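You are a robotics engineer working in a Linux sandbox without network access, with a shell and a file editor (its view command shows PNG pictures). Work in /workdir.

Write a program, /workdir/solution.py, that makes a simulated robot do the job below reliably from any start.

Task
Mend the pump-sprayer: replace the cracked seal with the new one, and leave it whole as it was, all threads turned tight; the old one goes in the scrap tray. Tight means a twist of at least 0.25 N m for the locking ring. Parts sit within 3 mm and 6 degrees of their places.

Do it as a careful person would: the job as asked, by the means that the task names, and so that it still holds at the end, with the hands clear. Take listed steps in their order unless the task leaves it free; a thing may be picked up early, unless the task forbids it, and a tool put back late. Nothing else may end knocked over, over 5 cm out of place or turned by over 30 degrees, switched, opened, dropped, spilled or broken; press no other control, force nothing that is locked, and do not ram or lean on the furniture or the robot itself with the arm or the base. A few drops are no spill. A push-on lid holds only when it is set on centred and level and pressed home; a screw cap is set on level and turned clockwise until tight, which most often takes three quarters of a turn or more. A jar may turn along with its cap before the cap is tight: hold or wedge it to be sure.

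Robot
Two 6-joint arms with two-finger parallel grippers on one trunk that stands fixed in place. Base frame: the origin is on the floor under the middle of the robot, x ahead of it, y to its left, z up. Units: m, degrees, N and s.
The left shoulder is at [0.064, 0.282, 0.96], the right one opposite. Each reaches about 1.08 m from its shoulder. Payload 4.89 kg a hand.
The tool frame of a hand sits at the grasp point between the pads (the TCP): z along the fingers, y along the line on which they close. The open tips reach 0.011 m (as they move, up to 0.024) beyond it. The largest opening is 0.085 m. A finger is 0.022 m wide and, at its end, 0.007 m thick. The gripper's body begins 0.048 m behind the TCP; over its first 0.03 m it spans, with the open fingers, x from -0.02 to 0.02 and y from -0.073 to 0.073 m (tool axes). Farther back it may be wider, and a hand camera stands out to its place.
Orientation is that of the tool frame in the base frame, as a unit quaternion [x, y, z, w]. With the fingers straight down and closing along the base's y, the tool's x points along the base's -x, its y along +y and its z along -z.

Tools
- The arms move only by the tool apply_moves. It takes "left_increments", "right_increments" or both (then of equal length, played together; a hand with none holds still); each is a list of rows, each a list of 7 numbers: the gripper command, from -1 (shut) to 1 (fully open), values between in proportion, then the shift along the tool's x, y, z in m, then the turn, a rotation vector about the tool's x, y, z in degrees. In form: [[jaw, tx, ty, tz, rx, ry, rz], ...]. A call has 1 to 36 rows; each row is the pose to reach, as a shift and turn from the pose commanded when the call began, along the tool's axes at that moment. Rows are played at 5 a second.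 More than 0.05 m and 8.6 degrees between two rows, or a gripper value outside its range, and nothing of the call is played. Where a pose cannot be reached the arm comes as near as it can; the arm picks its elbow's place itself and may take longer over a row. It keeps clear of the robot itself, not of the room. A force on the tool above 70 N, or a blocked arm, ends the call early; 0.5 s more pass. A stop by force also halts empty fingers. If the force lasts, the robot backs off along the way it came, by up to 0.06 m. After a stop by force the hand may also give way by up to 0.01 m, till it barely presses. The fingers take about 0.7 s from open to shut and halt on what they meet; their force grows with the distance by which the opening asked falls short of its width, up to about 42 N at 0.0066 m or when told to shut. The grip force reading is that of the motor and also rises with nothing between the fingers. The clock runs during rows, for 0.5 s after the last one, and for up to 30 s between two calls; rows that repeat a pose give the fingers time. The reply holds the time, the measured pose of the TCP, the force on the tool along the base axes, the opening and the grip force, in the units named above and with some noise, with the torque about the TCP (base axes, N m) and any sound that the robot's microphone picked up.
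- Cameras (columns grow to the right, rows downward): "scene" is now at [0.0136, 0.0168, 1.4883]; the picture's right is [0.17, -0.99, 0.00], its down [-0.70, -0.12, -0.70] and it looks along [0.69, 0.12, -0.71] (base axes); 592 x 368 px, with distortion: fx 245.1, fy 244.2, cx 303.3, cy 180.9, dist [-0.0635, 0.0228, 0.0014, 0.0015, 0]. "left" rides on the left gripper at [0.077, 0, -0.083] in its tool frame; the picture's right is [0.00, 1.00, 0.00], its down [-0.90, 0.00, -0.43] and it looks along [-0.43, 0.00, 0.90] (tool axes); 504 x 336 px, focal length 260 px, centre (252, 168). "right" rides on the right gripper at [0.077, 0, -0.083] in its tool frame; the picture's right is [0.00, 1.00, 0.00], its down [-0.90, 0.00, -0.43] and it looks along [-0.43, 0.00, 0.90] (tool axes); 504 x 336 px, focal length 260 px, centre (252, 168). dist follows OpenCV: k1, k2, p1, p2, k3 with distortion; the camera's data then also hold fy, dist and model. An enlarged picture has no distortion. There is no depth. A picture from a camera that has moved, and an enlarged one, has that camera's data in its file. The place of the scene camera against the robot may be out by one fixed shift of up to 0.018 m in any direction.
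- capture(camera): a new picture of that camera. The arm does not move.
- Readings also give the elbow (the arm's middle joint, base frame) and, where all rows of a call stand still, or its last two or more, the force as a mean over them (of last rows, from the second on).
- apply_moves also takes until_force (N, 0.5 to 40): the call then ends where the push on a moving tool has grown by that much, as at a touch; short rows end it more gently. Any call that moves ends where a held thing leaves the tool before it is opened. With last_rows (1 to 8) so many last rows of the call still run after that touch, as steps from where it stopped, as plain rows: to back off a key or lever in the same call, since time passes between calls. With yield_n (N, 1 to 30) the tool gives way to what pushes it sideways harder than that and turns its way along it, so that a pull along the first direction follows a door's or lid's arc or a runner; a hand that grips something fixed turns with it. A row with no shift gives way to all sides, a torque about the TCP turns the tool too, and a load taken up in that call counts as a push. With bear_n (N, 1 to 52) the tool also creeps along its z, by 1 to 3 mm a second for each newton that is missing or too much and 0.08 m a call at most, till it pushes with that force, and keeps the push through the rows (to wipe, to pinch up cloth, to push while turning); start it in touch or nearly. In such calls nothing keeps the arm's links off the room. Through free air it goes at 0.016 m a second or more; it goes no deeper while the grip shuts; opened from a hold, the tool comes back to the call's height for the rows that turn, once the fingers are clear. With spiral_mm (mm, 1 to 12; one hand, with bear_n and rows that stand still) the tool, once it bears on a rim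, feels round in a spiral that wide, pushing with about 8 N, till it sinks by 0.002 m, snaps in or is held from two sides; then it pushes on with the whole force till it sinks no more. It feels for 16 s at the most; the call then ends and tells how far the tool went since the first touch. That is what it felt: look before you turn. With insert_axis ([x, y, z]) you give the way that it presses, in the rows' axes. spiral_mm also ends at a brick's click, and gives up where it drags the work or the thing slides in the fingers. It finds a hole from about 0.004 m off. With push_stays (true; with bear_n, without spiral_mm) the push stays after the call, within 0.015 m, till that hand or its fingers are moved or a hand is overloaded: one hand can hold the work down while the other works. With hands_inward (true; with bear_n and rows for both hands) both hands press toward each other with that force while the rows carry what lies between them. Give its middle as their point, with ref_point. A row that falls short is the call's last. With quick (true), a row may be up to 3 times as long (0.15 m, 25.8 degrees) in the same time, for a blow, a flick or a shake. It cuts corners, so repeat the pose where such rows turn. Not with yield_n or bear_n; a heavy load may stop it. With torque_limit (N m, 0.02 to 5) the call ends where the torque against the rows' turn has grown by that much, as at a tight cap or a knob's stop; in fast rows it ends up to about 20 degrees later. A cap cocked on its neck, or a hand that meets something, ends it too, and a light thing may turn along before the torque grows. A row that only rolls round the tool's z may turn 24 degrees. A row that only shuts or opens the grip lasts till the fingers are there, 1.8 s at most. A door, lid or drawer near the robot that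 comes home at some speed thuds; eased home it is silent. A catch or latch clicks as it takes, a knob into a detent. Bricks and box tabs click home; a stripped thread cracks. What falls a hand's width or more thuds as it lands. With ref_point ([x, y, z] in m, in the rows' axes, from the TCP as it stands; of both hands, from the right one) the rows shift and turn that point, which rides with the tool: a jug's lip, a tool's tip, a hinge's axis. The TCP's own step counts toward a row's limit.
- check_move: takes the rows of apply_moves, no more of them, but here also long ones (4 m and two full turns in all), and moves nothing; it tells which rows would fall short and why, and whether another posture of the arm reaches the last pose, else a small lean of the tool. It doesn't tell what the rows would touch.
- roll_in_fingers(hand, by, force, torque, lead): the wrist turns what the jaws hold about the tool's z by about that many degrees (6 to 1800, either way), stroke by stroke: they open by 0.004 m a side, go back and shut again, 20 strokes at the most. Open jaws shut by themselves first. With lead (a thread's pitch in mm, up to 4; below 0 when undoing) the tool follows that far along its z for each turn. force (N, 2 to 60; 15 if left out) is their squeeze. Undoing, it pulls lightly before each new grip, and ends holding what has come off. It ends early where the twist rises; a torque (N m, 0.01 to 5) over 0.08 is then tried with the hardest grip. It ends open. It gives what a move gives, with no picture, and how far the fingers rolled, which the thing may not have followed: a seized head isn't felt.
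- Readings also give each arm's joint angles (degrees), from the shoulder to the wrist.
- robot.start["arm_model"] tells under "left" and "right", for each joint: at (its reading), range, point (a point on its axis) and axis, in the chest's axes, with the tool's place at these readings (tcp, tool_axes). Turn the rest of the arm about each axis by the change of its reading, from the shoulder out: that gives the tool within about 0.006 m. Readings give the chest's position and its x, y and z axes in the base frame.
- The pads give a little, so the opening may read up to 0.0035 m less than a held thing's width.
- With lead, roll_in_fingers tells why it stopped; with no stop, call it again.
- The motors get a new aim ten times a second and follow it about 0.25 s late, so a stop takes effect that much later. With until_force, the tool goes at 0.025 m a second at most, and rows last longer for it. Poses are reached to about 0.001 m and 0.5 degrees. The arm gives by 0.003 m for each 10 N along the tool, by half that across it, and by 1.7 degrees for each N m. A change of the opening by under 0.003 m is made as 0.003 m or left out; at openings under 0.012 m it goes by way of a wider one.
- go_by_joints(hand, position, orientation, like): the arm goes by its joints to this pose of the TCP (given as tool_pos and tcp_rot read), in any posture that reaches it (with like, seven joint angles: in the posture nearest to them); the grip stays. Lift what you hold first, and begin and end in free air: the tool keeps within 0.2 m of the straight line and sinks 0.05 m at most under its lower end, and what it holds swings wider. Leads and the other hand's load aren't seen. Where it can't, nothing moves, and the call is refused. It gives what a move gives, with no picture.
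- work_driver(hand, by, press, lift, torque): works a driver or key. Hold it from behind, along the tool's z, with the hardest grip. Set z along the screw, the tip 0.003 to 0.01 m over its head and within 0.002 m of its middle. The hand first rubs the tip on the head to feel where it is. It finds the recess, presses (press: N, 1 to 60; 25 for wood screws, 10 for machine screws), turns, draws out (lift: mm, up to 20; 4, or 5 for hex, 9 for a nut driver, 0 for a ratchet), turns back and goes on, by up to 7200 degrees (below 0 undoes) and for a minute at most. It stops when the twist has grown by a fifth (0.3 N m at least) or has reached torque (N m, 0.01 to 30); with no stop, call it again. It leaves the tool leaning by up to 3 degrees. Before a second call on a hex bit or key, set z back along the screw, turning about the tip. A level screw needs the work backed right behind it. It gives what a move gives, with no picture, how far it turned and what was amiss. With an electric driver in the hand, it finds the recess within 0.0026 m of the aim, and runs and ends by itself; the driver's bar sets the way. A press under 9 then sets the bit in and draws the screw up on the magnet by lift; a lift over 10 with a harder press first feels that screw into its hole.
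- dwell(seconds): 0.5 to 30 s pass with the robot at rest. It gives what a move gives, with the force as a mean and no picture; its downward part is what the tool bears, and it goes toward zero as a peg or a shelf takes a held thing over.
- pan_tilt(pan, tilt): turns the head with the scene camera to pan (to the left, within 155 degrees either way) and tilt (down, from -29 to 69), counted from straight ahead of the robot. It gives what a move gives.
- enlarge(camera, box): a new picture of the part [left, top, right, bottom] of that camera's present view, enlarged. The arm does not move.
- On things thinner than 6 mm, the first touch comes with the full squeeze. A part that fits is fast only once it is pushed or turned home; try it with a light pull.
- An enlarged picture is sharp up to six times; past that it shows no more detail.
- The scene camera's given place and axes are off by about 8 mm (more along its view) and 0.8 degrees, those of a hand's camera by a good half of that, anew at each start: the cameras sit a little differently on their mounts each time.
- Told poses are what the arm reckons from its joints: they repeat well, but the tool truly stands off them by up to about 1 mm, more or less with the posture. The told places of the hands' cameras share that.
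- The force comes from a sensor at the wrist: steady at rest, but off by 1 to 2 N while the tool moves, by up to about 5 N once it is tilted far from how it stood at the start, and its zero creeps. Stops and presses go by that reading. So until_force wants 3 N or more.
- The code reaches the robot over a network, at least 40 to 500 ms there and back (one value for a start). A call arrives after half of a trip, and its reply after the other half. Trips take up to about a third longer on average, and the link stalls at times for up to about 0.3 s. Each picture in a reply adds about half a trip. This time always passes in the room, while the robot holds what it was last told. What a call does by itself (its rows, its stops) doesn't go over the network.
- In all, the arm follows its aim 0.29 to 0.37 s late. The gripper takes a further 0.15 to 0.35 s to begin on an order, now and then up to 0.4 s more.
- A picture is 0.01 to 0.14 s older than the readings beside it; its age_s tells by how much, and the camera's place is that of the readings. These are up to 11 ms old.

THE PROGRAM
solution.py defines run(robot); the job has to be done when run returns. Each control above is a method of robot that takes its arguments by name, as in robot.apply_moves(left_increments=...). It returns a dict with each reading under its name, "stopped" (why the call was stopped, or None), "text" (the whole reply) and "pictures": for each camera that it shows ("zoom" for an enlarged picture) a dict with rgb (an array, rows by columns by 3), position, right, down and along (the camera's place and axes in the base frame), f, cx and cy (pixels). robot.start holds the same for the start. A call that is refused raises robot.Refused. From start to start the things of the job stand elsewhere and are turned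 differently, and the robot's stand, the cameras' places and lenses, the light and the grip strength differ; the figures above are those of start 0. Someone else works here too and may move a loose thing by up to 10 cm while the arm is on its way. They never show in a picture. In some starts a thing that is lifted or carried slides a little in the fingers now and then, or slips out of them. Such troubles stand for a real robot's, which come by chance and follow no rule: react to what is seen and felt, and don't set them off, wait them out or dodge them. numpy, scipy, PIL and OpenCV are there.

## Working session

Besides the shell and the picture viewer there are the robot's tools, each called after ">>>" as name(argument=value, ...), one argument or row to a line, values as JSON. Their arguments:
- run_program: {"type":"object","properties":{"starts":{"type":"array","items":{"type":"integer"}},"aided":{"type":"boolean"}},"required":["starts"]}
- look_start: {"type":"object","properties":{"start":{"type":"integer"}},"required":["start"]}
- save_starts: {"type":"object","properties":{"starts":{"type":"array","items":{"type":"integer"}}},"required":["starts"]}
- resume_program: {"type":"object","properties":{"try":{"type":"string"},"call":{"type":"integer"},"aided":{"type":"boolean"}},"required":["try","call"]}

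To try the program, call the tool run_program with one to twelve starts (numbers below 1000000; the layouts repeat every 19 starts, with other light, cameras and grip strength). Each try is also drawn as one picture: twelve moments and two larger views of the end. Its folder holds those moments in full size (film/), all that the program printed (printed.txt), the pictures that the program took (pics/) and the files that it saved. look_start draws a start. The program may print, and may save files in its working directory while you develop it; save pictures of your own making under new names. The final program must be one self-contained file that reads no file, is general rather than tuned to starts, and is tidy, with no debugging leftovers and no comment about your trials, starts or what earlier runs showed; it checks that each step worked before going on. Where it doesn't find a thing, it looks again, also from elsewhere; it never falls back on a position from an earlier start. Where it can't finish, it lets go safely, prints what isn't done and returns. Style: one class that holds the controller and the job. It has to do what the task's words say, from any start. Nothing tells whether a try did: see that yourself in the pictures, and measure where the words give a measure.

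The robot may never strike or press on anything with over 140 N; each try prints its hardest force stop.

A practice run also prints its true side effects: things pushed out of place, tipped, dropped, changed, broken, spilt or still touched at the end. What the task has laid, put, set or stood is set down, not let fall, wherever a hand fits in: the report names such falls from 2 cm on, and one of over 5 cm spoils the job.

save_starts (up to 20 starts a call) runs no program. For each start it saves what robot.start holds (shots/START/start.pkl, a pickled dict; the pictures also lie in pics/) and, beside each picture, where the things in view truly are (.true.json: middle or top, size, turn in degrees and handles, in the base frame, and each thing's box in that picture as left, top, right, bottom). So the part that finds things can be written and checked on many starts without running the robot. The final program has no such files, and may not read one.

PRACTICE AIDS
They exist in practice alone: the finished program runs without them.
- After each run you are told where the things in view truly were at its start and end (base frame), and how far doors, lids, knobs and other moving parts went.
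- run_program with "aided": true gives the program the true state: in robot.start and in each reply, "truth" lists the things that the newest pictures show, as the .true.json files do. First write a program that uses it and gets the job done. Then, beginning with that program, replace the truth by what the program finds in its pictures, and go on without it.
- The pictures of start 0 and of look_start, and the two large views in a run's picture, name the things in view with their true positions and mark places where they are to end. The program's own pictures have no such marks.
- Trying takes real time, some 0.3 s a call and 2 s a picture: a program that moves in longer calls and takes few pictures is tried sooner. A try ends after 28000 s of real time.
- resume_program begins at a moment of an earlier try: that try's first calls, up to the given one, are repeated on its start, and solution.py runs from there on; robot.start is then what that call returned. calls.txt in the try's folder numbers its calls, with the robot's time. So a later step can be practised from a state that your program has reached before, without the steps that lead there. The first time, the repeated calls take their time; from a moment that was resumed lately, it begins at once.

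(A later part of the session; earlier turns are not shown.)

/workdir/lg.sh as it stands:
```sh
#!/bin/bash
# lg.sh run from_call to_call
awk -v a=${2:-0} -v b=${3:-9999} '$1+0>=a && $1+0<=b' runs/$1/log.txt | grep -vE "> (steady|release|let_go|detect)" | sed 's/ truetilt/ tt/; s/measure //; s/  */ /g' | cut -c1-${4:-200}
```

```bash
cd /workdir && cat src/a_head.py src/b_model.py
```

```text
"""Mend a pump-sprayer: swap its cracked seal for the new one and put it together again.

The right hand moves the sprayer to where both arms can work and steadies it by its handle, the
left hand takes it apart and puts it together. Every thing is found by its colour in the hand
cameras and measured by fitting its edges just before it is touched.

A frame is a 4 x 4 matrix. A hand's pose is (x, y, z, azimuth, tilt, roll): the fingers point down
with the camera's side toward the azimuth, then lean about the closing line and across it.
"""
import contextlib
import itertools
from collections import namedtuple

import cv2
import numpy as np
from scipy import ndimage
from scipy.optimize import least_squares
from scipy.spatial import cKDTree
from scipy.spatial.transform import Rotation

UP = np.array([0.0, 0.0, 1.0])
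HANDS = ('left', 'right')
OTHER = {'left': 'right', 'right': 'left'}
POSE_UNITS = np.array([1000, 1000, 1000, 1, 1, 1])   # turns a pose into mm and degrees

# Least and greatest hue, saturation and value, after white balance.
COLOURS = {
    'yellow': ((40, 0.5, 0.12), (70, 1, 9)),
    'green': ((105, 0.35, 0.06), (165, 1, 9)),
    'blue': ((200, 0.48, 0.08), (240, 1, 9)),
    'red': ((-12, 0.45, 0.10), (13, 1, 9)),
    'orange': ((12, 0.65, 0.25), (34, 1, 9)),
    'tan': ((21, 0.31, 0.13), (39, 0.9, 9)),
    'white': ((-60, 0, 0.22), (300, 0.26, 9)),
    'grey': ((-60, 0, 0.07), (300, 0.2, 0.9)),
}

# What may pass for a thing, or a part of it, by its colour.
LOOKALIKES = {'old seal': ('block',), 'tank': ('ring', 'plunger')}

# Half sections of the turned parts: colour and (radius, height) corners in mm, anticlockwise.
SEAL = [(14.5, 0), (16.5, 0), (17.5, 2), (17.5, 6), (22.5, 6), (22.5, 14), (14.5, 14)]
SECTIONS = {
    'tank': [('white', [(0, 0), (52, 0), (55, 4), (55, 101), (53, 109), (48, 117), (38, 126),
                        (23.5, 132), (23.5, 150), (18, 150), (18, 130), (0, 130)])],
    'old seal': [('tan', SEAL)],
    'new seal': [('blue', SEAL)],
    'barrel': [('grey', [(0, 0), (11, 0), (13.4, 8), (13.4, 84), (21.5, 84), (21.5, 88), (13.4, 88),
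                         (13.4, 104), (10, 104), (10, 30), (0, 30)])],
    'ring': [('green', [(24.5, 0), (28.5, 0), (28.5, 26), (27.7, 30), (14.5, 30), (14.5, 26),
                        (24.5, 26)])],
    'plunger': [('yellow', [(0, 0), (6.5, 0), (9.6, 5), (9.6, 10), (0, 10)]),
                ('white', [(0, 10), (5, 10), (5, 54), (0, 54)]),
                ('yellow', [(0, 54), (6.5, 54), (9.6, 59), (9.6, 68), (13.3, 68), (13.3, 72), (11, 80),
                            (17, 81), (21, 84), (21, 94), (17.5, 98), (0, 98)])],
}
# The tank's handle, nozzle and trigger: colour, radius and the (x, height) of both ends in mm.
TUBES = [('green', 9, (104, 32), (104, 92)), ('green', 9, (60, 104), (94, 104)),
         ('green', 9, (60, 20), (94, 20)), ('green', 6, (-58, 109), (-86, 118)),
         ('yellow', 7, (-92, 120), (-106, 125)), ('orange', 5, (69, 117), (84, 117))]
BOXES = {'block': ('tan', (0.110, 0.048, 0.050)), 'tray': ('red', (0.100, 0.085, 0.025))}
# The block's holes: place along its length and radius.
HOLES = {'plunger': (-0.028, 0.01125), 'barrel': (0.028, 0.015)}
# Height of each part's lower end over the tank's foot when the sprayer is whole.
SEATS = {'old seal': 0.144, 'new seal': 0.144, 'barrel': 0.074, 'ring': 0.136, 'plunger': 0.110}
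# How far above its seat a part is let go, to be screwed or pressed the rest of the way.
PROUD = {'ring': 0.007, 'new seal': 0.003}
# The places that are made for each part.
SITES = {'old seal': ('tank', 'tray'), 'new seal': ('tank',), 'barrel': ('tank', 'block'), 'ring': ('tank',),
         'plunger': ('tank', 'block')}
# Where a part is gripped: height on it, how far beyond the TCP that lies, how far the TCP is from its
# axis, the openings to come with and to squeeze with, and its width then. The old seal stands too little
# out of the neck for a safe grip across it, so it is taken by its wall.
Grip = namedtuple('Grip', 'height depth aside opening squeeze width')
GRIPS = {
    'plunger': Grip(0.089, 0.007, 0.0, 0.062, 0.0, 0.042),
    'ring': Grip(0.015, 0.009, 0.0, 0.076, 0.0, 0.056),
    'barrel': Grip(0.096, 0.018, 0.0, 0.046, 0.0, 0.027),
    'old seal': Grip(0.010, 0.0185, 0.016, 0.026, 0.0105, 0.013),
    'new seal': Grip(0.010, 0.016, 0.0, 0.062, 0.030, 0.032),
    'tank': Grip(0.155, 0.016, 0.0, 0.078, 0.0, 0.056),
    'neck': Grip(0.143, 0.014, 0.0, 0.070, 0.0, 0.047),
}
FALLEN_GRIPS = {
    'plunger': Grip(0.089, 0.016, 0.0, 0.053, 0.0, 0.042),
    'ring': Grip(0.015, 0.014, 0.0, 0.076, 0.0, 0.056),
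    'barrel': Grip(0.086, 0.016, 0.0, 0.053, 0.0, 0.043),
    'old seal': Grip(0.0055, 0.0185, 0.016, 0.026, 0.0105, 0.013),
    'new seal': Grip(0.014, 0.017, 0.0, 0.062, 0.030, 0.032),
}
# By how many degrees a part's axis leans when the part lies on its side.
LYING = {'plunger': 82, 'barrel': 84, 'ring': 90, 'new seal': 90}
SLANT = 38            # tilt of a hand that picks up a fallen part to turn it, degrees
HANDLE_GRIP = (0.104, 0.0, 0.078, 0.0, 55.0, 0.0)   # hand pose in the tank's frame
# How far off a thing may be when it is measured closely: three shifts in m, three turns in degrees.
CLOSE_UP = {'tank': (0.003, 0.003, 0.001, 0, 0, 0), 'block': (0.003, 0.003, 0.001, 0, 0, 2),
            'tray': (0.003, 0.003, 0.001, 0, 0, 2)}
KNOB = 0.202          # height of the plunger's knob on the whole sprayer, m
PITCH = 0.004         # of the ring's thread, m a turn
THREAD = 0.008        # its length, m
TIGHT = 0.45          # twist that the ring is tightened to, N m
ALOFT = 1.3           # height at which a hand waits, m
CARRY = 0.022         # how high the sprayer is carried, m

ARM_BASES = {'left': np.array([0.06, 0.42, 0.96]), 'right': np.array([0.06, -0.42, 0.96])}
REACH = 0.80          # from an arm's base to its first wrist joint, m
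CELL = 0.0025         # of the map of the counter, m
EDGE_STEP = 0.2       # in the search across an edge, mm


def heading(azimuth):
    """Level unit vector toward an azimuth in degrees."""
    return np.array([np.cos(np.radians(azimuth)), np.sin(np.radians(azimuth)), 0.0])


def bearing(vector):
    """Azimuth of a vector in degrees."""
    return np.degrees(np.arctan2(vector[..., 1], vector[..., 0]))


def wrap(angle):
    return (angle + 180) % 360 - 180


def upward(height):
    """The change of a hand's pose that raises it."""
    return np.array([0, 0, height, 0, 0, 0])


def frame(position, turn=(0, 0, 0)):
    """Frames from positions and rotation vectors in degrees."""
    position = np.asarray(position, float)
    result = np.zeros(position.shape[:-1] + (4, 4))
    result[..., :3, :3] = Rotation.from_rotvec(turn, degrees=True).as_matrix()
    result[..., :3, 3] = position
    result[..., 3, 3] = 1
    return result


def tool_frame(pose):
    """Frames of the tool at hand poses."""
    pose = np.asarray(pose, float)
    result = frame(pose[..., :3])
    turns = Rotation.from_euler('ZYX', pose[..., 3:].reshape(-1, 3) + (0, 0, 180), degrees=True)
    result[..., :3, :3] = turns.as_matrix().reshape(pose.shape[:-1] + (3, 3))
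    return result


def levelled(where):
    """A frame set upright, if it leans by no more than a measurement may be out."""
    return frame(where[:3, 3], UP * bearing(where[:3, 0])) if where[2, 2] > np.cos(np.radians(2.5)) else where


def apply(frames, points):
    """Carry points out of one frame, or out of each of several."""
    return points @ np.swapaxes(frames[..., :3, :3], -1, -2) + frames[..., None, :3, 3]


def circle(radius, height, count):
    angle = (np.arange(count) + 0.5) * 2 * np.pi / count
    return np.column_stack([radius * np.cos(angle), radius * np.sin(angle), np.full(count, height)])


def line(start, end, spacing):
    count = int(np.linalg.norm(np.subtract(end, start)) / spacing) + 2
    return np.linspace(start, end, count)


class SprayerMender:
    """Drives the robot, keeps a model of what is on the counter, and does the job."""

    def __init__(self, robot):
        self.robot = robot
        self.readings = robot.start
        self.openings = {hand: self.read(hand, 'gripper_width') for hand in HANDS}   # as they are asked for
        self.widths = dict(self.openings)                     # as they came to be at the last grip
        self.mounts = {hand: np.eye(4) for hand in HANDS}     # true camera in the told camera's frame
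        pictures = robot.start['pictures'].items()
        self.gains = {camera: self.white_balance(picture) for camera, picture in pictures}
        self.lenses = {camera: {'f': picture['f'], 'centre': (picture['cx'], picture['cy']),
                                'size': np.array(picture['rgb'].shape[1::-1])} for camera, picture in pictures}
        self.brackets = {}                                    # told camera in the tool's frame
        self.shapes = {name: self.turned_shape(name) for name in SECTIONS}
        self.shapes.update({name: self.box_shape(name) for name in BOXES})
        self.places = {}                                      # thing: (what it rides on, frame on that)
        self.steadying = False                                # whether the right hand holds the handle
        self.stand = np.eye(4)                                # where the tank was put to be worked on
        self.counter = 0.0                                    # height of the counter
        x, y = np.meshgrid(np.arange(0.1, 1.2, CELL), np.arange(-0.7, 0.7, CELL), indexing='ij')
        self.cells = np.dstack([x, y, np.zeros_like(x)])
        self.room = np.zeros_like(x)                          # distance of each cell from the counter's end
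        self.fixtures = np.zeros((0, 3))                      # points on whatever stands beyond it

    # ------------------------------------------------------------------ models of the things

    @staticmethod
    def turned_shape(name):
        """Surface points, sharp rims, side walls and the filled section of a turned part."""
        shape = {'skin': [], 'rims': [], 'walls': [], 'tubes': [], 'section': np.zeros((640, 240), np.uint8)}
        for colour, corners in SECTIONS[name]:
            cv2.fillPoly(shape['section'], [np.int32(np.array(corners) * 4)], 1)
            corners = np.array(corners) / 1000
            for before, here, after in zip(np.roll(corners, 1, 0), corners, np.roll(corners, -1, 0)):
                normals = [np.array([d[1], -d[0]]) / np.hypot(*d) for d in (here - before, after - here)]
                if here[0] > 0 and np.linalg.det(normals) > 0.4:
                    out = (normals[0] + normals[1]) * 0.0005
                    shape['rims'].append((colour, circle(*here, 48), circle(*here + out, 48),
                                          np.cross(UP, circle(1, 0, 48))))
                if normals[1][0] > 0.5 and np.hypot(*(after - here)) > 0.003:
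                    shape['walls'].append((colour, line(here, after, 0.0015)[1:-1], normals[1]))
                for radius, height in line(here, after, 0.005)[:-1] if normals[1][0] > -0.5 else []:
                    shape['skin'].append((colour, circle(radius, height, int(radius * 1200) + 1)))
        for colour, radius, start, end in TUBES if name == 'tank' else []:
            start, end = (np.array([x, 0, height]) / 1000 for x, height in (start, end))
            ball = np.vstack([np.eye(3), -np.eye(3)]) * radius / 1000
            shape['skin'] += [(colour, centre + ball) for centre in line(start, end, 0.006)]
            if colour == 'green':
                shape['tubes'].append((colour, radius / 1000, start, end))
        return shape

    @staticmethod
    def box_shape(name):
        """Surface points and sharp rims of the block or the tray."""
        colour, (length, width, height) = BOXES[name]
        corners = np.array([(1, 1, 0), (-1, 1, 0), (-1, -1, 0), (1, -1, 0)]) * (length, width, 0) / 2
        shape = {'skin': [], 'rims': [], 'walls': [], 'tubes': []}
        for start, end in zip(corners, np.roll(corners, -1, 0)):
            side = line(start, end, 0.005)[1:-1]
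            shape['skin'] += [(colour, side + UP * level) for level in line(0, height, 0.012)]
            for inset in (0, 0.003) if name == 'tray' else (0,):
                top = side[1:-1] * (1 - 2 * inset / np.array([length, width, 1])) + UP * height
                shape['rims'].append((colour, top, top + UP * 0.001, np.tile(end - start, (len(top), 1))))
        for x, radius in HOLES.values() if name == 'block' else []:
            rim = circle(radius, height, 48) + (x, 0, 0)
            shape['rims'].append((colour, rim, rim + UP * 0.001, np.cross(UP, circle(1, 0, 48))))
            shape['skin'] += [(tint, circle(radius + margin, height, 24) + (x, 0, 0))
                              for tint, margin in ((colour, 0.002), ('dark', -0.002))]
        return shape

    def resting(self, name, lean):
        """Frame of a thing that rests on the origin with its top leaning toward x by so many degrees."""
        points = np.vstack([patch for _, patch in self.shapes[name]['skin']])
        turn = frame((0, 0, 0), (0, lean, 0))
        return frame((-turn[0, 2] * points[:, 2].max() / 2, 0, -apply(turn, points)[:, 2].min())) @ turn

    def fallen(self, name):
        """Whether a part is far from upright, where it rests or in the hand."""
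        parent, offset = self.places[name]
        return (-offset[2, 2] if parent in HANDS else offset[2, 2]) < np.cos(np.radians(27))

    def where(self, name):
        """Frame of a thing or a hand in the base frame."""
        if name in HANDS:
            return tool_frame(self.pose(name))
        parent, offset = self.places[name]
        return offset if parent is None else self.where(parent) @ offset

    def attach(self, name, parent, where=None):
        """Note that a thing rides on another one or a hand, or with no parent stands by itself."""
        where = self.where(name) if where is None else where
        self.places[name] = (parent, where if parent is None else np.linalg.inv(self.where(parent)) @ where)

    def group(self, name):
        """A thing and all that rides on it."""
        riders = [other for other, (parent, _) in self.places.items() if parent == name]
        return [name] + [member for other in riders for member in self.group(other)]

    def skin(self, names):
        """Surface points of things in the base frame, and the colour of each."""
        points, colours = [np.zeros((0, 3))], []
        for name in names:
            where = self.where(name)
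            for colour, patch in self.shapes[name]['skin']:
                points.append(apply(where, patch))
                colours += [colour] * len(patch)
        return np.vstack(points), np.array(colours)

    def inside(self, name, points):
        """Which points lie in a thing's solid body."""
        local = apply(np.linalg.inv(self.where(name)), points)
        if name in BOXES:
            size = np.array(BOXES[name][1])
            return (name == 'block') & (np.abs(local - UP * size / 2) < size / 2).all(-1)
        section = self.shapes[name]['section']
        row = np.rint(local[..., 2] * 4000).astype(int)
        column = np.rint(np.hypot(local[..., 0], local[..., 1]) * 4000).astype(int)
        near = (row >= 0) & (row < section.shape[0]) & (column < section.shape[1])
        return near & (section[row * near, column * near] > 0)
```

```bash
cd /workdir && cat src/c_vision.py; cat tmp/off.py; cat dev.py
```

```text
    # ------------------------------------------------------------------ pictures

    @staticmethod
    def white_balance(picture):
        """Gains that make the palest of a picture's bright parts neutral."""
        pixels = cv2.blur(picture['rgb'].astype(np.float32) / 255, (5, 5)).reshape(-1, 3)
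        pixels = pixels[pixels.max(1) < 0.95]
        pixels = pixels[pixels.max(1) >= np.percentile(pixels.max(1), 70)]
        paleness = pixels.min(1) / pixels.max(1)
        white = np.median(pixels[paleness >= np.percentile(paleness, 70)], axis=0)
        return white.mean() / white

    def colour_masks(self, camera, picture):
        """A picture, balanced and smoothed, and where it shows each of the known colours."""
        rgb = cv2.GaussianBlur(picture['rgb'].astype(np.float32) / 255 * self.gains[camera], (0, 0), 0.8)
        hsv = cv2.cvtColor(rgb, cv2.COLOR_RGB2HSV)
        hsv[..., 0] = (hsv[..., 0] + 60) % 360 - 60
        masks = {name: ((hsv >= low) & (hsv <= high)).all(-1) for name, (low, high) in COLOURS.items()}
        grey, window = np.sqrt(rgb).mean(2), (max(3, int(picture['f'] / 80)),) * 2
        masks['plain white'] = masks['white'] & (cv2.blur(grey ** 2, window) - cv2.blur(grey, window) ** 2 < 0.02 ** 2)
        masks['dark'] = hsv[..., 2] < 0.6 * ndimage.maximum_filter(hsv[..., 2], int(picture['f'] / 12))
        return rgb, masks

    def develop(self, hand, picture):
        """A hand camera's picture with its calibrated place, its colour masks and the hand's state."""
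        left, _, right = np.linalg.svd(np.column_stack([picture[k] for k in ('right', 'down', 'along')]))
        told = frame(picture['position'])
        told[:3, :3] = left @ right
        rgb, masks = self.colour_masks(hand, picture)
        self.brackets[hand] = np.linalg.inv(self.where(hand)) @ told
        return {'hand': hand, 'told': told, 'f': picture['f'], 'centre': (picture['cx'], picture['cy']),
                'image': np.sqrt(rgb), 'masks': masks, 'raw': picture['rgb'],
                'tool': self.where(hand), 'opening': self.read(hand, 'gripper_width')}

    def camera(self, view):
        """Calibrated frame of the camera that took a view."""
        return view['told'] @ self.mounts[view['hand']]

    def project(self, view, points):
        """Pixel coordinates (array indices) of points; far outside the picture when behind it."""
        local = apply(np.linalg.inv(self.camera(view)), points)
        return local[..., :2] / np.maximum(local[..., 2:], 1e-4) * view['f'] + view['centre'] - 0.5

    @staticmethod
    def sample(image, pixels):
        """Values of an image at pixel coordinates, not a number outside it."""
        flat = np.clip(pixels, -9, 9999).astype(np.float32).reshape(-1, 2)
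        padded = np.resize(flat, (len(flat) // 1024 + 1, 1024, 2))
        values = cv2.remap(np.asarray(image, np.float32), padded, None, cv2.INTER_LINEAR, borderValue=(np.nan,) * 4)
        return values.reshape(-1, *image.shape[2:])[:len(flat)].reshape(pixels.shape[:-1] + image.shape[2:])

    def capture(self, hand):
        return self.develop(hand, self.robot.capture(camera=hand)['pictures'][hand])

    def enlarge(self, hand, points):
        """A view of the part of a hand camera's picture that holds these points."""
        size = self.lenses[hand]['size']
        pixels = self.project(dict(self.lenses[hand], hand=hand, told=self.where(hand) @ self.brackets[hand]), points)
        share = np.clip((np.ptp(pixels, axis=0) + 36) / size, 0.2, 1).max()
        if share > 0.85:
            return self.capture(hand)
        corner = np.clip((pixels.min(0) + pixels.max(0) - share * size) / 2, 0, size * (1 - share))
        box = [int(value) for value in (*corner, *corner + share * size)]
        return self.develop(hand, self.robot.enlarge(camera=hand, box=box)['pictures']['zoom'])

    def silhouette(self, view, bodies):
        """The pixels of a view that these bodies cover; each is the hull of some points."""
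        covered = np.zeros(view['raw'].shape[:2], np.uint8)
        for points in bodies:
            cv2.fillConvexPoly(covered, cv2.convexHull(np.int32(self.project(view, points).clip(-3000, 3000))), 1)
        return covered > 0

    def hidden(self, eye, points, things, skip=0):
        """Which points these things hide from an eye, not counting the first `skip` mm of the way."""
        sight = (eye - points) / np.linalg.norm(eye - points, axis=1, keepdims=True)
        steps = np.r_[np.arange(skip, 20), np.arange(20, 110, 2), np.arange(110, 300, 8)] / 1000
        rays = points[:, None] + sight[:, None] * steps[:, None]
        return np.any([self.inside(name, rays).any(-1) for name in things], axis=0)

    def visible(self, view, points, skip=0):
        """Which points are in the picture and hidden neither by a known thing nor by the fingers."""
        pixels = self.project(view, points)
        framed = ((pixels > 2) & (pixels < np.array(view['raw'].shape[1::-1]) - 3)).all(-1)
        eye = self.camera(view)[:3, 3]
        distance = np.linalg.norm(points - eye, axis=1, keepdims=True)
        shares = np.minimum(np.arange(0.05, 0.17, 0.002), distance - 0.002) / distance
        rays = eye + (points - eye)[:, None] * shares[..., None]
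        x, y, z = np.moveaxis(apply(np.linalg.inv(view['tool']), rays), -1, 0)
        gap, back = np.abs(y) - view['opening'] / 2, self.fingertip(view['opening']) - z
        finger = ((np.abs(x) < 0.012) & (back > -0.001) & (back < 0.08)
                  & (gap > 0) & (gap < 0.011 + 0.5 * np.maximum(back - 0.02, 0)))
        return framed & ~finger.any(-1) & ~self.hidden(eye, points, self.places, skip)

    def outline(self, view, names):
        """Points on the edges of things that a view should show, their directions and colours."""
        edges = []
        for name in names:
            where, shape = self.where(name), self.shapes[name]
            eye = apply(np.linalg.inv(where), self.camera(view)[None, :3, 3])[0]
            pieces = list(shape['rims'])
            for (colour, wall, normal), side in itertools.product(shape['walls'], (-1, 1)):
                cosine = (wall[0, 0] - normal[1] * (eye[2] - wall[0, 1]) / normal[0]) / np.hypot(*eye[:2])
                if abs(cosine) < 0.98:
                    plane = np.array([heading(bearing(eye) + side * np.degrees(np.arccos(cosine))), UP])
                    pieces.append((colour, wall @ plane, (wall + normal * 0.0007) @ plane,
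                                   np.tile((-normal[1], normal[0]) @ plane, (len(wall), 1))))
            for colour, radius, start, end in shape['tubes']:
                across = np.cross(end - start, eye - start)
                core = line(start, end, 0.002)
                for out in np.outer((-1, 1), across / np.linalg.norm(across)):
                    pieces.append((colour, core + out * radius, core, np.tile(end - start, (len(core), 1))))
            edges += [(apply(where, on), apply(where, off), along @ where[:3, :3].T, [colour] * len(on))
                      for colour, on, off, along in pieces]
        on, off, along, colours = (np.concatenate(column) for column in zip(*edges))
        seen = self.visible(view, off)
        return on[seen], along[seen] / np.linalg.norm(along[seen], axis=1, keepdims=True), colours[seen]

    def edge_evidence(self, view, names, pivot, reach):
        """For each expected edge point: how much the picture looks like that edge at each offset across
        it, and how far a shift (m) or a tilt (degrees) of the pivot frame carries it. Offsets
        count in mm, or in steps of two pixels where those are longer."""
        points, along, colours = self.outline(view, names)
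        pixels = self.project(view, points)
        tangent = self.project(view, points + along * 1e-4) - pixels
        tangent /= np.linalg.norm(tangent, axis=1, keepdims=True)
        distance = np.linalg.norm(points - self.camera(view)[:3, 3], axis=1, keepdims=True)
        scale = np.maximum(view['f'] / distance / 1000, 2)
        normal = tangent[:, ::-1] * (1, -1)
        motions = [np.tile(axis, (len(points), 1)) for axis in pivot[:3, :3].T]
        motions += [np.cross(axis, points - pivot[:3, 3]) * np.pi / 180 for axis in pivot[:3, :3].T]
        gain = np.column_stack([((self.project(view, points + motion * 1e-4) - pixels) * normal).sum(1)
                                for motion in motions]) * 1e4 / scale
        offsets = np.arange(-reach, reach + 0.01, EDGE_STEP)
        across = pixels[:, None] + (normal * scale)[:, None] * offsets[:, None]
        strips = [across[:, :, None] + (normal * side)[:, None, None]
                  + tangent[:, None, None] * np.array([-2, 0, 2])[:, None] for side in (-1, 1, -3, 3)]
        near, far = (self.sample(view['image'], strip).mean(2) for strip in strips[:2])
        step = np.linalg.norm(near - far, axis=-1)
        coloured = np.zeros_like(step)
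        for colour in set(colours):
            rows = colours == colour
            sides = [self.sample(view['masks'][colour], strip[rows]).mean(2) for strip in strips[2:]]
            coloured[rows] = np.maximum(*sides) ** 2
        evidence = np.nan_to_num(coloured * step ** 2 / (step ** 2 + 0.025 ** 2))
        peak = np.nan_to_num(step) * (evidence > 0.2)
        ridge = (peak >= ndimage.maximum_filter1d(peak, 5, axis=1)) * evidence
        return ridge, gain

    def fit(self, name, views, spread, pivot=None):
        """Move a thing's model till its edges lie on those in the views, starting within about `spread`
        (three shifts in m, three tilts in degrees) along the pivot's axes. Returns the share of the
        expected edges that were found."""
        names = self.group(name)
        spread = np.maximum(spread, 1e-6)
        moved = np.zeros(6)
        random = np.random.default_rng(0)
        for width in (1.0, 0.4, 0.15, 0.06, 0.03):
            about = self.where(name) if pivot is None else pivot
            reach = 2 + round(2500 * spread[:3].max() * width)
            ridge, gain = (np.vstack(part) for part in
                           zip(*[self.edge_evidence(view, names, about, reach) for view in views]))
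            if len(ridge) < 25:
                return 0.0
            blur = 0.25 + 0.5 * width
            offsets = np.arange(ridge.shape[1]) * EDGE_STEP - reach
            closeness = -0.5 * (np.arange(-12, 13) * EDGE_STEP / blur) ** 2
            response = np.exp(ndimage.grey_dilation(np.log(ridge + 1e-9), structure=closeness[None], mode='nearest'))
            best = np.zeros(6)
            for shrink in (1, 0.4, 0.15):
                trials = np.vstack([best, best + random.normal(size=(700, 6)) * spread * width * shrink])
                index = np.rint((trials @ gain.T + reach) / EDGE_STEP).clip(0, len(offsets) - 1).astype(int)
                support = response[np.arange(len(gain)), index].mean(1)
                best = trials[np.argmax(support - 0.004 * (((moved + trials) / spread) ** 2).sum(1))]
            for _ in range(4):
                weight = ridge * np.exp(-0.5 * ((offsets - (gain @ best)[:, None]) / blur) ** 2)
                found, weight = offsets[weight.argmax(1)], weight.max(1)
                normal = gain.T * weight
                best = np.linalg.solve(normal @ gain + np.diag(spread ** -2.0), normal @ found - moved / spread ** 2)
            moved += best
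            shift = about @ frame(best[:3], best[3:]) @ np.linalg.inv(about)
            self.attach(name, self.places[name][0], shift @ self.where(name))
        near = np.abs(offsets - (gain @ best)[:, None]) < 0.7
        return float(((ridge * near).max(1) > 0.3).mean())

import sys,pickle,numpy as np,glob
sys.path.insert(0,'/workdir')
import importlib.util
spec=importlib.util.spec_from_file_location('final','/workdir/final.py'); F=importlib.util.module_from_spec(spec); spec.loader.exec_module(F)
globals().update({k:v for k,v in vars(F).items() if not k.startswith('__')})
np.set_printoptions(precision=1,suppress=True,linewidth=200)
class R:
    start=pickle.load(open('/workdir/shots/0/start.pkl','rb')); Refused=Exception
def load(path):
    d=SprayerMender(R()); st=pickle.load(open(path,'rb')); poses=st.pop('poses'); d.__dict__.update(st); d.room=d.room.astype('f8')
    d.readings=dict(d.readings)
    for h,p in poses.items(): put(d,h,p)
    return d
def put(d,h,p,w=None):
    T=tool_frame(p); d.readings[h+'_tool_pos']=T[:3,3]; d.readings[h+'_tcp_rot']=Rotation.from_matrix(T[:3,:3]).as_quat()
    d.readings[h+'_gripper_width']=d.openings[h] if w is None else w

# ---------------------------------------------------------------- development wrapper
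import time, traceback, pickle, functools
np.set_printoptions(precision=1, suppress=True, linewidth=220)
TN={'tank':'pump sprayer tank','block':'parts block','tray':'scrap tray','new seal':'new seal','old seal':'cracked seal','barrel':'pump barrel','ring':'locking ring','plunger':'pump plunger'}
LEN={'new seal':.014,'old seal':.014,'barrel':.104,'ring':.03,'plunger':.098,'block':.05,'tray':.025,'tank':.15}
class Tap:
    def __init__(s,r): s.r=r; s.start=r.start; s.Refused=r.Refused; s.n=0; s.truth={}; s.clock=0
    def __getattr__(s,k):
        def call(**kw):
            s.n+=1; rep=getattr(s.r,k)(**kw); s.clock=rep.get('clock',s.clock)
            for x in rep.get('truth') or []: s.truth[x['name']]=dict(x,n=s.n)
            ex=[l for l in rep['text'].split('\n') if l and not l.startswith(('left_','right_','chest','head pan','clock','left joints','right joints'))] if k=='apply_moves' else []
            ex=[l for l in ex if 'as was asked' not in l and 'amount asked' not in l]
            if ex: LOG('   !!',k,ex)
            return rep
        return call
_log=open('log.txt','w'); _depth=[0]; _tap=[None]
def LOG(*a): print('%4d %6.1f'%(_tap[0].n,_tap[0].clock),' '*_depth[0],*a,file=_log,flush=True)
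class Dev(SprayerMender):
    k=0; _e=0; _p=-1
    def fit(s,*a,**k):
        e=super().fit(*a,**k); s._e=max(e,s._e); return e
    def coloured_share(s,*a):
        r=super().coloured_share(*a)
        if len(a)>2: s._p=r
        else: s._c=r
        return r
    def measure(s,name,views,*a,**k):
        s._c=s._p=-1; s._e=0; T0=s.where(name); return s.report(name,views,T0,super().measure(name,views,*a,**k))
    def measure_held(s,name,view):
        s._c=-1; s._e=0; T0=s.where(name); return s.report(name,[view],T0,super().measure_held(name,view))
    def report(s,name,views,T0,ok):
        T=s.where(name); c=T[:3,3]+T[:3,2]*LEN[name]/2
        if name=='tank': c=c+T[:3,0]*.0035
        t=s.robot.truth.get(TN[name]); err=''
        if t and t['n']>=s.robot.n-1: err='err %s truetilt %s'%((c-t['centre'])*1000,t['tilt'])+(' yawerr %.1f'%wrap(bearing(T[:3,0])-t['yaw']) if name=='tank' else '')
        par=s.places[name][0]
        LOG('measure %s on %s: %s e%.2f c%.2f at %s lean %.1f moved %s'%(name,par,'ok' if ok else 'FAIL',s._e,s._c,T[:3,3]*1000,np.degrees(np.arccos(np.clip(T[2,2],-1,1))),(T-T0)[:3,3]*1000),err+(' p%.2f'%s._p if name=='tank' else ''),('rel %s'%(s.places[name][1][:3,3]*1000) if par else ''),('w %.1f N %.1f'%(s.read(par,'gripper_width')*1000,s.read(par,'finger_force')) if par in HANDS else ''))
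        vw=views[-1]; im=vw['raw'][:,:,::-1].copy()
        for u in s.project(vw,s.outline(vw,s.group(name))[0]): cv2.circle(im,(int(round(u[0]*4)),int(round(u[1]*4))),3,(255,0,255) if ok else (0,0,255),-1,cv2.LINE_AA,2)
        cv2.imwrite('m%03d_%s%s.jpg'%(s.robot.n,name.replace(' ',''),'' if ok else '_FAIL'),im)
        return ok
    def move(s,hand,*c,**k):
        r=super().move(hand,*c,**k)
        if 'until_force' in k: LOG('guarded',hand,'stop' if r else 'free','short',(s.pose(hand)-c[-1])[:3]*1000,'z %.1f'%(s.pose(hand)[2]*1000),'F',s.read(hand,'contact_force'))
        return r
    def lift(s,hand,shift):
        LOG('lift',np.round(shift*1000,2).tolist()); return super().lift(hand,shift)
    def grip(s,hand,w):
        r=super().grip(hand,w); LOG('grip',hand,w,'->',r,'N',s.read(hand,'finger_force'),'F',s.read(hand,'contact_force')); return r
    def screw(s,d,st,**k):
        r=super().screw(d,st,**k); LOG('screw %.1f'%d,r,'az %.1f z %.1f'%(s.pose('left')[3],s.pose('left')[2]*1000),'T',s.read('left','ft_torque').tolist(),'F',s.read('left','contact_force')); return r
    def travel(s,hand,goal):
        LOG('travel',hand,goal*(1000,1000,1000,1,1,1)); return super().travel(hand,goal)
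    def dump(s,tag):
        pickle.dump({'poses':{h:s.pose(h) for h in HANDS},**{k:v for k,v in s.__dict__.items() if k not in('robot','shapes','cells','readings')}},open('state_%03d_%s.pkl'%(s.robot.n,tag),'wb'))
def _wrap(n):
    f=getattr(Dev,n)
    def g(s,*a,**k):
        LOG('>',n,*[x for x in a if isinstance(x,(str,type(None)))]); _depth[0]+=1; t=time.process_time()
        if n in('transfer','put_back','make_room'): s.room=s.room.astype('f2'); s.dump(n); s.room=s.room.astype('f8')
        try:
            r=f(s,*a,**k)
            if n in('spot_knob',): LOG('=',r[1]*1000)
            if n in('calibrate','touch_counter'): LOG('=',r,'counter %.1f'%(s.counter*1000),{h:s.mounts[h][:3,3]*1000 for h in HANDS})
            return r
        except Exception as e: LOG('RAISE',n,repr(e)); raise
        finally: _depth[0]-=1
    setattr(Dev,n,g)
for _n in 'take_upright review survey spot_knob calibrate touch_counter find detect grasp release strip take set_down transfer draw_barrel press_seal steady let_go unscrew screw_on shift_tank make_room put_back withdraw'.split(): _wrap(_n)
def snap(d,hand,tag):
    cv2.imwrite('x%03d_%s.jpg'%(d.robot.n+1,tag),d.robot.capture(camera=hand)['pictures'][hand]['rgb'][:,:,::-1])
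def tru(d,name):
    t=d.robot.truth.get(TN[name]); return t and (np.array(t['centre'])*1000,t['tilt'],t['n'])
def V(*a): return np.array(a+(0,)*(6-len(a)),float)
def run(robot):
    _tap[0]=Tap(robot); robot.start.setdefault('pictures',{}); d=Dev(_tap[0])
    if 'STATE' in globals():
        d.__dict__.update(pickle.loads(zlib.decompress(base64.b64decode(STATE)))); d.room=d.room.astype('f8'); _tap[0].n=CALL
        d.readings=d.robot.dwell(seconds=0.5)
    try: MAIN(d)
    except Exception: LOG(traceback.format_exc()); print(traceback.format_exc()[-600:])
    import resource; LOG('END cpu %.0f mem %d'%(time.process_time(),resource.getrusage(0).ru_maxrss/1024))
def MAIN(d): d.mend()
```

```bash
cd /workdir && cat src/e_motion.py
```

```text
    # ------------------------------------------------------------------ the arms

    def read(self, hand, name):
        return np.array(self.readings[f'{hand}_{name}'], float)

    def pose(self, hand):
        """A hand's measured pose."""
        tool = frame(self.read(hand, 'tool_pos'))
        tool[:3, :3] = Rotation.from_quat(self.read(hand, 'tcp_rot')).as_matrix()
        return self.as_pose(hand, tool)

    def held(self, hand):
        """The things that a hand carries."""
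        return self.group(hand)[1:]

    def gripping(self, hand):
        """Whether the fingers still bear on what they closed on."""
        least = max(0.008, self.widths[hand] - 0.005)
        return self.read(hand, 'gripper_width') > least and self.read(hand, 'finger_force') > 0.7

    @staticmethod
    def fingertip(opening):
        """How far the fingertips reach beyond the TCP."""
        return np.interp(opening, (0, 0.03, 0.04, 0.057, 0.07, 0.085), (0.024, 0.023, 0.0218, 0.0197, 0.0165, 0.011))

    @staticmethod
    def wrist(hand, tools):
        """For tool frames: the three wrist joints, the azimuth at the middle of the last joint's
        range, and that joint's angle."""
        base, offset = ARM_BASES[hand], -0.134 if hand == 'left' else 0.134
        fingers = tools[..., :3, 2]
        third = tools[..., :3, 3] - 0.242 * fingers
        spread = np.maximum(np.linalg.norm((third - base)[..., :2], axis=-1), 0.15)
        plane = np.radians(bearing(third - base)) - np.arcsin(offset / spread)
        normal = np.stack([-np.sin(plane), np.cos(plane), np.zeros_like(plane)], -1)
        link = np.cross(fingers, normal)
        link /= np.linalg.norm(link, axis=-1, keepdims=True)
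        second = third - 0.0997 * link
        twist = np.degrees(np.arctan2((tools[..., :3, 1] * link).sum(-1), -(tools[..., :3, 0] * link).sum(-1)))
        return np.stack([second - offset * normal, second, third], -2), np.degrees(plane) + 180, twist

    def as_pose(self, hand, tools):
        """Hand poses of tool frames, with the azimuth in the range that the wrist can turn through."""
        azimuth, tilt, roll = np.moveaxis(Rotation.from_matrix(tools[..., :3, :3]).as_euler('ZYX', degrees=True), -1, 0)
        middle = self.wrist(hand, tools)[1]
        return np.concatenate([tools[..., :3, 3], np.stack([middle + wrap(azimuth - middle), tilt, wrap(roll - 180)], -1)], -1)

    def reachable(self, hand, poses, spare=0.0):
        """Which poses an arm can reach, with some length and a matching turn of the wrist to spare. A wrist
        that leans far over is kept from going beyond the hand, where a wall may be."""
        joints, middle, twist = self.wrist(hand, tool_frame(poses))
        reach = np.linalg.norm(joints[..., 0, :] - ARM_BASES[hand], axis=-1)
        wound = np.maximum(np.abs(poses[..., 3] - middle), np.abs(twist))
        beyond = np.linalg.norm(joints[..., :2], axis=-1).max(-1) - np.linalg.norm(poses[..., :2], axis=-1)
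        return ((reach < REACH - spare) & (reach > 0.28) & (joints[..., 2, 0] > 0.2) & (wound < 165 - 200 * spare)
                & ((poses[..., 4] > -28) | (beyond < 0.03)))

    def balls(self, hand, poses, opening):
        """Centres and radii of balls that fill a hand and its wrist at these poses."""
        tip, half = self.fingertip(opening), opening / 2
        finger = [(x, half + 0.005, tip - back, 0.006) for x in (-0.006, 0.006) for back in (0.006, 0.017)]
        finger += [(0, half + 0.009, tip - 0.031, 0.012), (0, half + 0.015, tip - 0.047, 0.016),
                   (0, 0.6 * half + 0.029, -0.055, 0.019), (0, 0.04, -0.085, 0.025)]
        body = [(0, 0, -0.09, 0.042), (0, 0, -0.13, 0.042), (0, 0, -0.17, 0.045), (0, 0, -0.21, 0.05),
                (0.085, 0, -0.093, 0.034), (0.055, 0, -0.125, 0.028)]
        balls = np.vstack([finger, np.multiply(finger, (1, -1, 1, 1)), body])
        tools = tool_frame(poses)
        centres = np.concatenate([apply(tools, balls[:, :3]), self.wrist(hand, tools)[0]], -2)
        return centres, np.r_[balls[:, 3], 0.06, 0.06, 0.06]

    def gauge(self, hand, opening, ignore=(), load=True):
        """A function that tells, for poses of a hand, how far each of its balls stays from the counter,
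        the things and the other hand. With `load`, what the hand carries counts as part of it."""
        things = [name for name in self.places if name not in self.held(hand) and name not in ignore]
        cloud = cKDTree(np.vstack([self.skin(things)[0], self.fixtures, -UP]))
        other = OTHER[hand]
        other_centres, other_radii = self.balls(other, self.pose(other), self.read(other, 'gripper_width'))
        cargo = apply(np.linalg.inv(self.where(hand)), self.skin(self.held(hand) if load else [])[0])
        cargo = cargo[::len(cargo) // 150 + 1]

        def gaps(poses):
            centres, radii = self.balls(hand, poses, opening)
            centres = np.concatenate([centres, apply(tool_frame(poses), cargo)], -2)
            apart = np.linalg.norm(centres[..., None, :] - other_centres, axis=-1) - other_radii - 0.015
            nearest = np.minimum(cloud.query(centres, distance_upper_bound=0.12)[0], apart.min(-1))
            return np.minimum(nearest, centres[..., 2] - self.counter) - np.r_[radii, np.zeros(len(cargo))]
        return gaps

    @staticmethod
    def legs(corners, step, turn):
        """Poses along straight legs, at most `step` m and `turn` degrees apart; one list for each leg."""
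        counts = [max(np.linalg.norm((b - a)[:3]) / step, np.linalg.norm((b - a)[3:]) / turn)
                  for a, b in zip(corners, corners[1:])]
        return [np.linspace(a, b, int(count) + 2)[1:] for a, b, count in zip(corners, corners[1:], counts)]

    def send(self, hand, shifts, **limits):
        """Play frames, given from the hand's present one, as rows; return why it stopped, if it did."""
        turns = Rotation.from_matrix(shifts[:, :3, :3]).as_rotvec(degrees=True)
        jaw = np.full(len(shifts), np.clip(self.openings[hand] / 0.0425 - 1, -1, 1))
        rows = np.column_stack([jaw, shifts[:, :3, 3], turns]).tolist()
        self.readings = self.robot.apply_moves(**{f'{hand}_increments': rows}, **limits)
        return self.readings['stopped']

    def follow(self, hand, corners, step, limits):
        """Go straight from corner to corner, pausing at each. Returns whether a limit stopped the hand;
        any other stop is an error."""
        start = self.pose(hand)
        legs = self.legs([start, *corners], step, 7.5)
        poses = np.vstack([start] + [np.vstack([leg, leg[-1:], leg[-1:]]) for leg in legs])
        while len(poses) > 1:
            tools = tool_frame(poses[:37])
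            stopped = self.send(hand, np.linalg.inv(tools[0]) @ tools[1:], **limits)
            if not stopped:
                poses = poses[36:]
            elif limits and 'asked' in stopped:
                return True
            elif 'left the tool' in stopped and self.held(hand) and self.gripping(hand):
                reached = np.abs((poses[:37] - self.pose(hand)) * POSE_UNITS).sum(1).argmin()
                poses = np.vstack([self.pose(hand), poses[reached:]])
            else:
                raise RuntimeError(f'the {hand} hand was stopped: {stopped}')
        return False

    def move(self, hand, *corners, step=0.04, **limits):
        """Follow corners and make sure that the last is reached, unless a limit stops the hand; tell if one did."""
        for way in (corners, corners[-1:]):
            if self.follow(hand, way, step, limits):
                return True
            if np.linalg.norm((self.pose(hand) - corners[-1])[:3]) < 0.006:
                return False
        raise RuntimeError(f'the {hand} hand fell short of its aim')

    def grip(self, hand, opening):
        """Move the fingers; return the opening that they come to."""
        self.openings[hand] = opening
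        self.send(hand, frame(np.zeros((4, 3))))
        self.widths[hand] = self.read(hand, 'gripper_width')
        return self.widths[hand]

    def route(self, hand, goal):
        """Corners of a clear way to a pose, over the things where it can be; None if there is none."""
        start = self.pose(hand)
        gaps = self.gauge(hand, max(self.openings[hand], self.read(hand, 'gripper_width')))
        ends = gaps(np.array([start, goal]))
        if ends[1].min() < 0:
            return None
        low = max(start[2], goal[2])
        heights = [max(low, self.counter + 0.25), self.counter + 0.25, low, low + 0.05, low + 0.1]
        ways = [[]] if np.linalg.norm((goal - start)[:2]) < 0.03 else []
        ways += [[np.r_[end[:2], max(end[2], height), end[3:]] for end in (start, goal)] for height in heights]
        for distance, azimuth in itertools.product((0.015, 0.035), range(0, 360, 30)):
            aside = start + np.r_[heading(azimuth) * distance, 0, 0, 0]
            ways.append([aside] + [np.r_[end[:2], heights[0], end[3:]] for end in (aside, goal)])
        random = np.random.default_rng(0)
        for detour in np.linspace(0, 0.1, 150):
            middle = (start + goal) / 2 + np.r_[heading(random.uniform(0, 360)) * detour, random.normal(0, 40), 0, 0]
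            middle[2] = low + random.uniform(0, 0.12)
            ways.append([np.r_[start[:2], start[2] + random.uniform(0, 1) * (middle[2] - start[2]), start[3:]], middle,
                         np.r_[goal[:2], goal[2] + random.uniform(0, 1) * (middle[2] - goal[2]), goal[3:]]])
        for margin, way in itertools.product((0.012, 0.004), ways):
            poses = np.vstack(self.legs([start, *way, goal], 0.012, 7))
            needed = np.minimum(margin, ends.min(0) - 0.002)
            if self.reachable(hand, poses[1:], -0.004).all() and (gaps(poses) >= needed).all():
                return way + [goal]
        return None

    def travel(self, hand, goal):
        """Take a hand to a pose by a clear way, feeling its way where it comes down among the things."""
        corners = self.route(hand, goal)
        if corners is None:
            raise RuntimeError(f'there is no clear way for the {hand} hand')
        way = [after for before, after in zip([self.pose(hand)] + corners, corners)
               if np.abs((after - before) * POSE_UNITS).max() > 2][:-1]
        above = ([self.pose(hand)] + way)[-1]
        lowest = self.skin(self.held(hand))[0][:, 2].min(initial=self.pose(hand)[2] - 0.024)
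        if above[2] < goal[2] + 0.01 or lowest + goal[2] - self.pose(hand)[2] > self.counter + 0.21:
            self.move(hand, *way, goal)
            return
        if way:
            self.move(hand, *way)
        if self.move(hand, goal, until_force=10):
            self.move(hand, above)
            raise RuntimeError(f'something is in the way of the {hand} hand')

    def park(self, hand):
        """Take a hand out of the way, high over its own side."""
        goal = np.array([0.36, ARM_BASES[hand][1], ALOFT, 180, 0, 0])
        if np.abs((self.pose(hand) - goal) * POSE_UNITS).max() > 3:
            self.travel(hand, goal)

    def costs(self, hand, tools, opening, retreat, ignore=()):
        """For tool frames, how cramped and roundabout each is for a hand, there and all along a retreat."""
        poses = self.as_pose(hand, tools)
        stages = poses[:, None] + np.linspace(0, 1, 5)[:, None] * np.r_[retreat, 0, 0, 0]
        gaps = self.gauge(hand, opening, ignore, load=False)(stages.reshape(-1, 6)).reshape(len(poses), -1)
        fits = self.reachable(hand, stages.reshape(-1, 6), 0.003).reshape(len(poses), -1).all(1) & (gaps.min(1) > 0.001)
        change = poses - self.pose(hand)
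        turn, shift = np.abs(change[:, 3]), np.linalg.norm(change[:, :2], axis=1)
        effort = turn / 400 + np.minimum(turn / 30 + 15 * shift, 0.9)
        return np.where(fits, 1000 * (np.maximum(0.025 - gaps, 0) ** 2).sum(1) + effort, np.inf)

    def choose(self, hand, tools, opening, retreat, ignore=(), penalty=0.0):
        """The pose of the best of these tool frames; None if the hand fits nowhere."""
        cost = self.costs(hand, tools, opening, retreat, ignore) + penalty
        return self.as_pose(hand, tools[np.argmin(cost)]) if np.isfinite(cost.min()) else None
```

```bash
cd /workdir && ls -t tmp/*.py | head -70 | tr '\n' ' '; echo; ls runs | grep -E "_start(3|5|6|7|17|22|24|25|26|36)$" | tr '\n' ' '; echo; ls *.md *.txt 2>/dev/null
```

```text
tmp/x1.py tmp/p.py tmp/t1.py tmp/bench2.py tmp/bench.py tmp/tours.py tmp/sab.py tmp/res.py tmp/x2.py tmp/off.py tmp/t9.py tmp/m3.py tmp/e1.py tmp/m2.py tmp/x12.py tmp/slides.py tmp/m1.py tmp/x11.py tmp/x10.py tmp/x9a.py tmp/x9.py tmp/x8.py tmp/x7.py tmp/t3.py tmp/t2.py tmp/cases.py tmp/x6.py tmp/x5.py tmp/x4.py tmp/x3.py 
014_start17 014_start3 014_start7 021_start3 021_start5 021_start6 023_start3 024_start3 025_start3 026_start17 026_start3 027_start7 029_start7 030_start7 056_start3 
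```

```bash
cd /workdir && ./lg.sh 085_start482 36 150 170 | grep -v travel | head -70
```

```text
 36 119.8 tank on None: ok e0.70 c0.89 at [600.6 63.3 911.3] lean 0.0 moved [ 1.8 0.3 -2.6] p0.78 
 38 126.0 guarded right free short [ 0. -0. 0.1] z 1082.2 F [-1.3 0.2 0.6]
 39 126.0 tank on None: FAIL e0.45 c-1.00 at [600.6 63.3 911.3] lean 0.0 moved [0. 0. 0.] p-1.00 
 42 129.6 tank on None: ok e0.66 c0.89 at [600.6 63.6 911.3] lean 0.0 moved [-0.1 0.3 -0. ] p0.79 
 44 135.8 guarded right free short [ 0.1 -0.4 0. ] z 1082.1 F [-1.1 0.4 0.8]
 45 135.8 tank on None: FAIL e0.33 c-1.00 at [600.6 63.6 911.3] lean 0.0 moved [0. 0. 0.] p-1.00 
 48 139.4 tank on None: ok e0.68 c0.90 at [600.7 63.4 911.3] lean 0.0 moved [ 0.1 -0.2 -0. ] p0.79 
 50 145.6 guarded right free short [-0. -0.2 0. ] z 1082.1 F [-1.4 -0.1 0.6]
 51 145.6 tank on None: FAIL e0.47 c-1.00 at [600.7 63.4 911.3] lean 0.0 moved [0. 0. 0.] p-1.00 
 54 149.1 tank on None: ok e0.69 c0.89 at [600.8 63.2 911.2] lean 0.0 moved [ 0.1 -0.2 -0.1] p0.79 
 56 155.3 guarded right free short [ 0.2 -0.3 -0.1] z 1081.9 F [-1.4 0. 0.6]
 57 155.3 tank on None: FAIL e0.49 c-1.00 at [600.8 63.2 911.2] lean 0.0 moved [0. 0. 0.] p-1.00 
 60 159.1 tank on None: ok e0.66 c0.90 at [600.9 63.4 911.2] lean 0.0 moved [0.1 0.2 0. ] p0.80 
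 62 165.1 guarded right free short [-0.3 -0.1 0.1] z 1082.1 F [-1.3 0. 0.6]
 63 165.1 tank on None: FAIL e0.39 c-1.00 at [600.9 63.4 911.2] lean 0.0 moved [0. 0. 0.] p-1.00 
 64 167.2 RAISE grasp RuntimeError('the tank could not be gripped')
 64 167.2 RAISE shift_tank RuntimeError('the tank could not be gripped')
 64 167.2 > find tank
 69 179.2 tank on None: ok e0.58 c0.85 at [599.5 62.1 911.1] lean 0.0 moved [-1.7 1.9 0.9] p0.73 
 70 186.7 > shift_tank
 70 186.7 > grasp right tank
 72 191.5 tank on None: ok e0.62 c0.90 at [600.9 63.3 911.1] lean 0.0 moved [1.4 1.1 0. ] p0.80 
 74 197.4 guarded right free short [ 0. -0.2 0.5] z 1082.3 F [-1.2 0.2 0.4]
 75 197.4 tank on None: FAIL e0.49 c-1.00 at [600.9 63.3 911.1] lean 0.0 moved [0. 0. 0.] p-1.00 
 78 201.0 tank on None: ok e0.65 c0.90 at [600.7 63.4 911. ] lean 0.0 moved [-0.1 0.2 -0. ] p0.80 
 80 207.2 guarded right free short [-0.3 0.6 -0.2] z 1081.6 F [-1.3 0.1 0.5]
 81 207.2 tank on None: FAIL e0.33 c-1.00 at [600.7 63.4 911. ] lean 0.0 moved [0. 0. 0.] p-1.00 
 84 210.8 tank on None: ok e0.66 c0.89 at [600.7 63.5 911.2] lean 0.0 moved [-0. 0. 0.2] p0.79 
 86 216.8 guarded right free short [-0.7 0.2 0.2] z 1082.2 F [-1. 0.1 0.6]
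 87 216.8 tank on None: FAIL e0.35 c-1.00 at [600.7 63.5 911.2] lean 0.0 moved [0. 0. 0.] p-1.00 
 90 220.4 tank on None: ok e0.66 c0.89 at [600.5 63.4 911.3] lean 0.0 moved [-0.2 -0. 0.1] p0.80 
 92 226.6 guarded right free short [0.1 0.1 0.2] z 1082.3 F [-1.3 0. 0.4]
 93 226.6 tank on None: FAIL e0.44 c-1.00 at [600.5 63.4 911.3] lean 0.0 moved [0. 0. 0.] p-1.00 
 96 230.2 tank on None: ok e0.66 c0.89 at [600.8 63.9 911.2] lean 0.0 moved [ 0.3 0.5 -0.1] p0.79 
 98 236.3 guarded right free short [-0.3 -0.2 0.1] z 1082.1 F [-1.2 0.1 0.5]
 99 236.3 tank on None: FAIL e0.47 c-1.00 at [600.8 63.9 911.2] lean 0.0 moved [0. 0. 0.] p-1.00 
 100 238.4 RAISE grasp RuntimeError('the tank could not be gripped')
 100 238.4 RAISE shift_tank RuntimeError('the tank could not be gripped')
 100 238.4 > find tank
 105 250.6 tank on None: ok e0.57 c0.84 at [599.4 62.3 911.2] lean 0.0 moved [-2. 2. 1.] p0.70 
 106 258.1 > shift_tank
 106 258.1 > grasp right tank
 108 262.9 tank on None: ok e0.67 c0.90 at [600.8 63.4 911.1] lean 0.0 moved [ 1.4 1.1 -0.1] p0.80 
 110 268.9 guarded right free short [ 0.2 -0.2 0.9] z 1082.8 F [-0.9 0.1 0.7]
 111 268.9 tank on None: ok e0.51 c0.96 at [601. 62.7 910.4] lean 0.0 moved [ 0.2 -0.7 -0.7] p0.91 
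 113 273.0 grip right 0.0 -> 0.0566 N 24.6 F [-1.2 0. 3.1]
 116 280.7 guarded right stop short [-0.3 0.5 6.8] z 1082.2 F [-0.8 0. -1.9]
 117 282.9 grip right 0.078 -> 0.0779 N 0.1 F [-0.8 0.1 0.9]
 119 284.9 tank on None: ok e0.65 c0.90 at [653.8 95. 911. ] lean 0.0 moved [-1.7 -0.9 0.3] p0.82 
 119 284.9 > review
 133 315.1 tank on None: ok e0.61 c0.87 at [653.6 96.4 912.4] lean 0.0 moved [-0.3 1.4 1.5] p0.72 
 133 315.1 block on None: ok e0.68 c0.96 at [424.9 255.4 910.2] lean 0.0 moved [-1.2 -0.7 -1.4] 
 133 315.1 tray on None: ok e0.79 c0.96 at [328.6 183.8 910.2] lean 0.0 moved [ 0.3 0. -0.1] 
 133 315.1 tank on None: ok e0.62 c0.87 at [653.5 96.4 912.5] lean 0.0 moved [-0. 0. 0.] p0.72 
 133 315.1 new seal on tank: FAIL e0.00 c-1.00 at [ 653.5 96.4 1054.2] lean 0.0 moved [0. 0. 0.] rel [ -0. -0. 141.7] 
 133 315.1 new seal on None: ok e0.73 c0.78 at [594.9 135. 909.4] lean 0.5 moved [-0.6 1.9 -0.8] 
 133 315.1 > put_back
 133 315.1 > shift_tank
 133 315.1 > grasp right tank
 135 329.5 tank on None: ok e0.59 c0.90 at [654.6 95.6 911. ] lean 0.0 moved [ 1.1 -0.8 -1.4] p0.85 
 137 335.6 guarded right free short [-0.2 -0.2 0.1] z 1081.9 F [1.3 0.1 0.7]
 138 335.6 tank on None: ok e0.59 c0.93 at [654.2 95.8 912.2] lean 0.0 moved [-0.4 0.2 1.2] p0.88 
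 140 339.8 grip right 0.0 -> 0.0574 N 24.9 F [0.9 0.7 3.3]
 143 347.4 guarded right stop short [-0.4 0.3 8.2] z 1082.5 F [ 0.3 0.3 -0.9]
 144 349.3 grip right 0.078 -> 0.0779 N 0.2 F [0.6 0.1 0.8]
 146 351.3 tank on None: ok e0.57 c0.92 at [600.6 64.2 910.1] lean 0.0 moved [ 1.5 -0.1 -2.3] p0.84 
 146 351.3 > withdraw
 147 357.2 END cpu 65 mem 329
```

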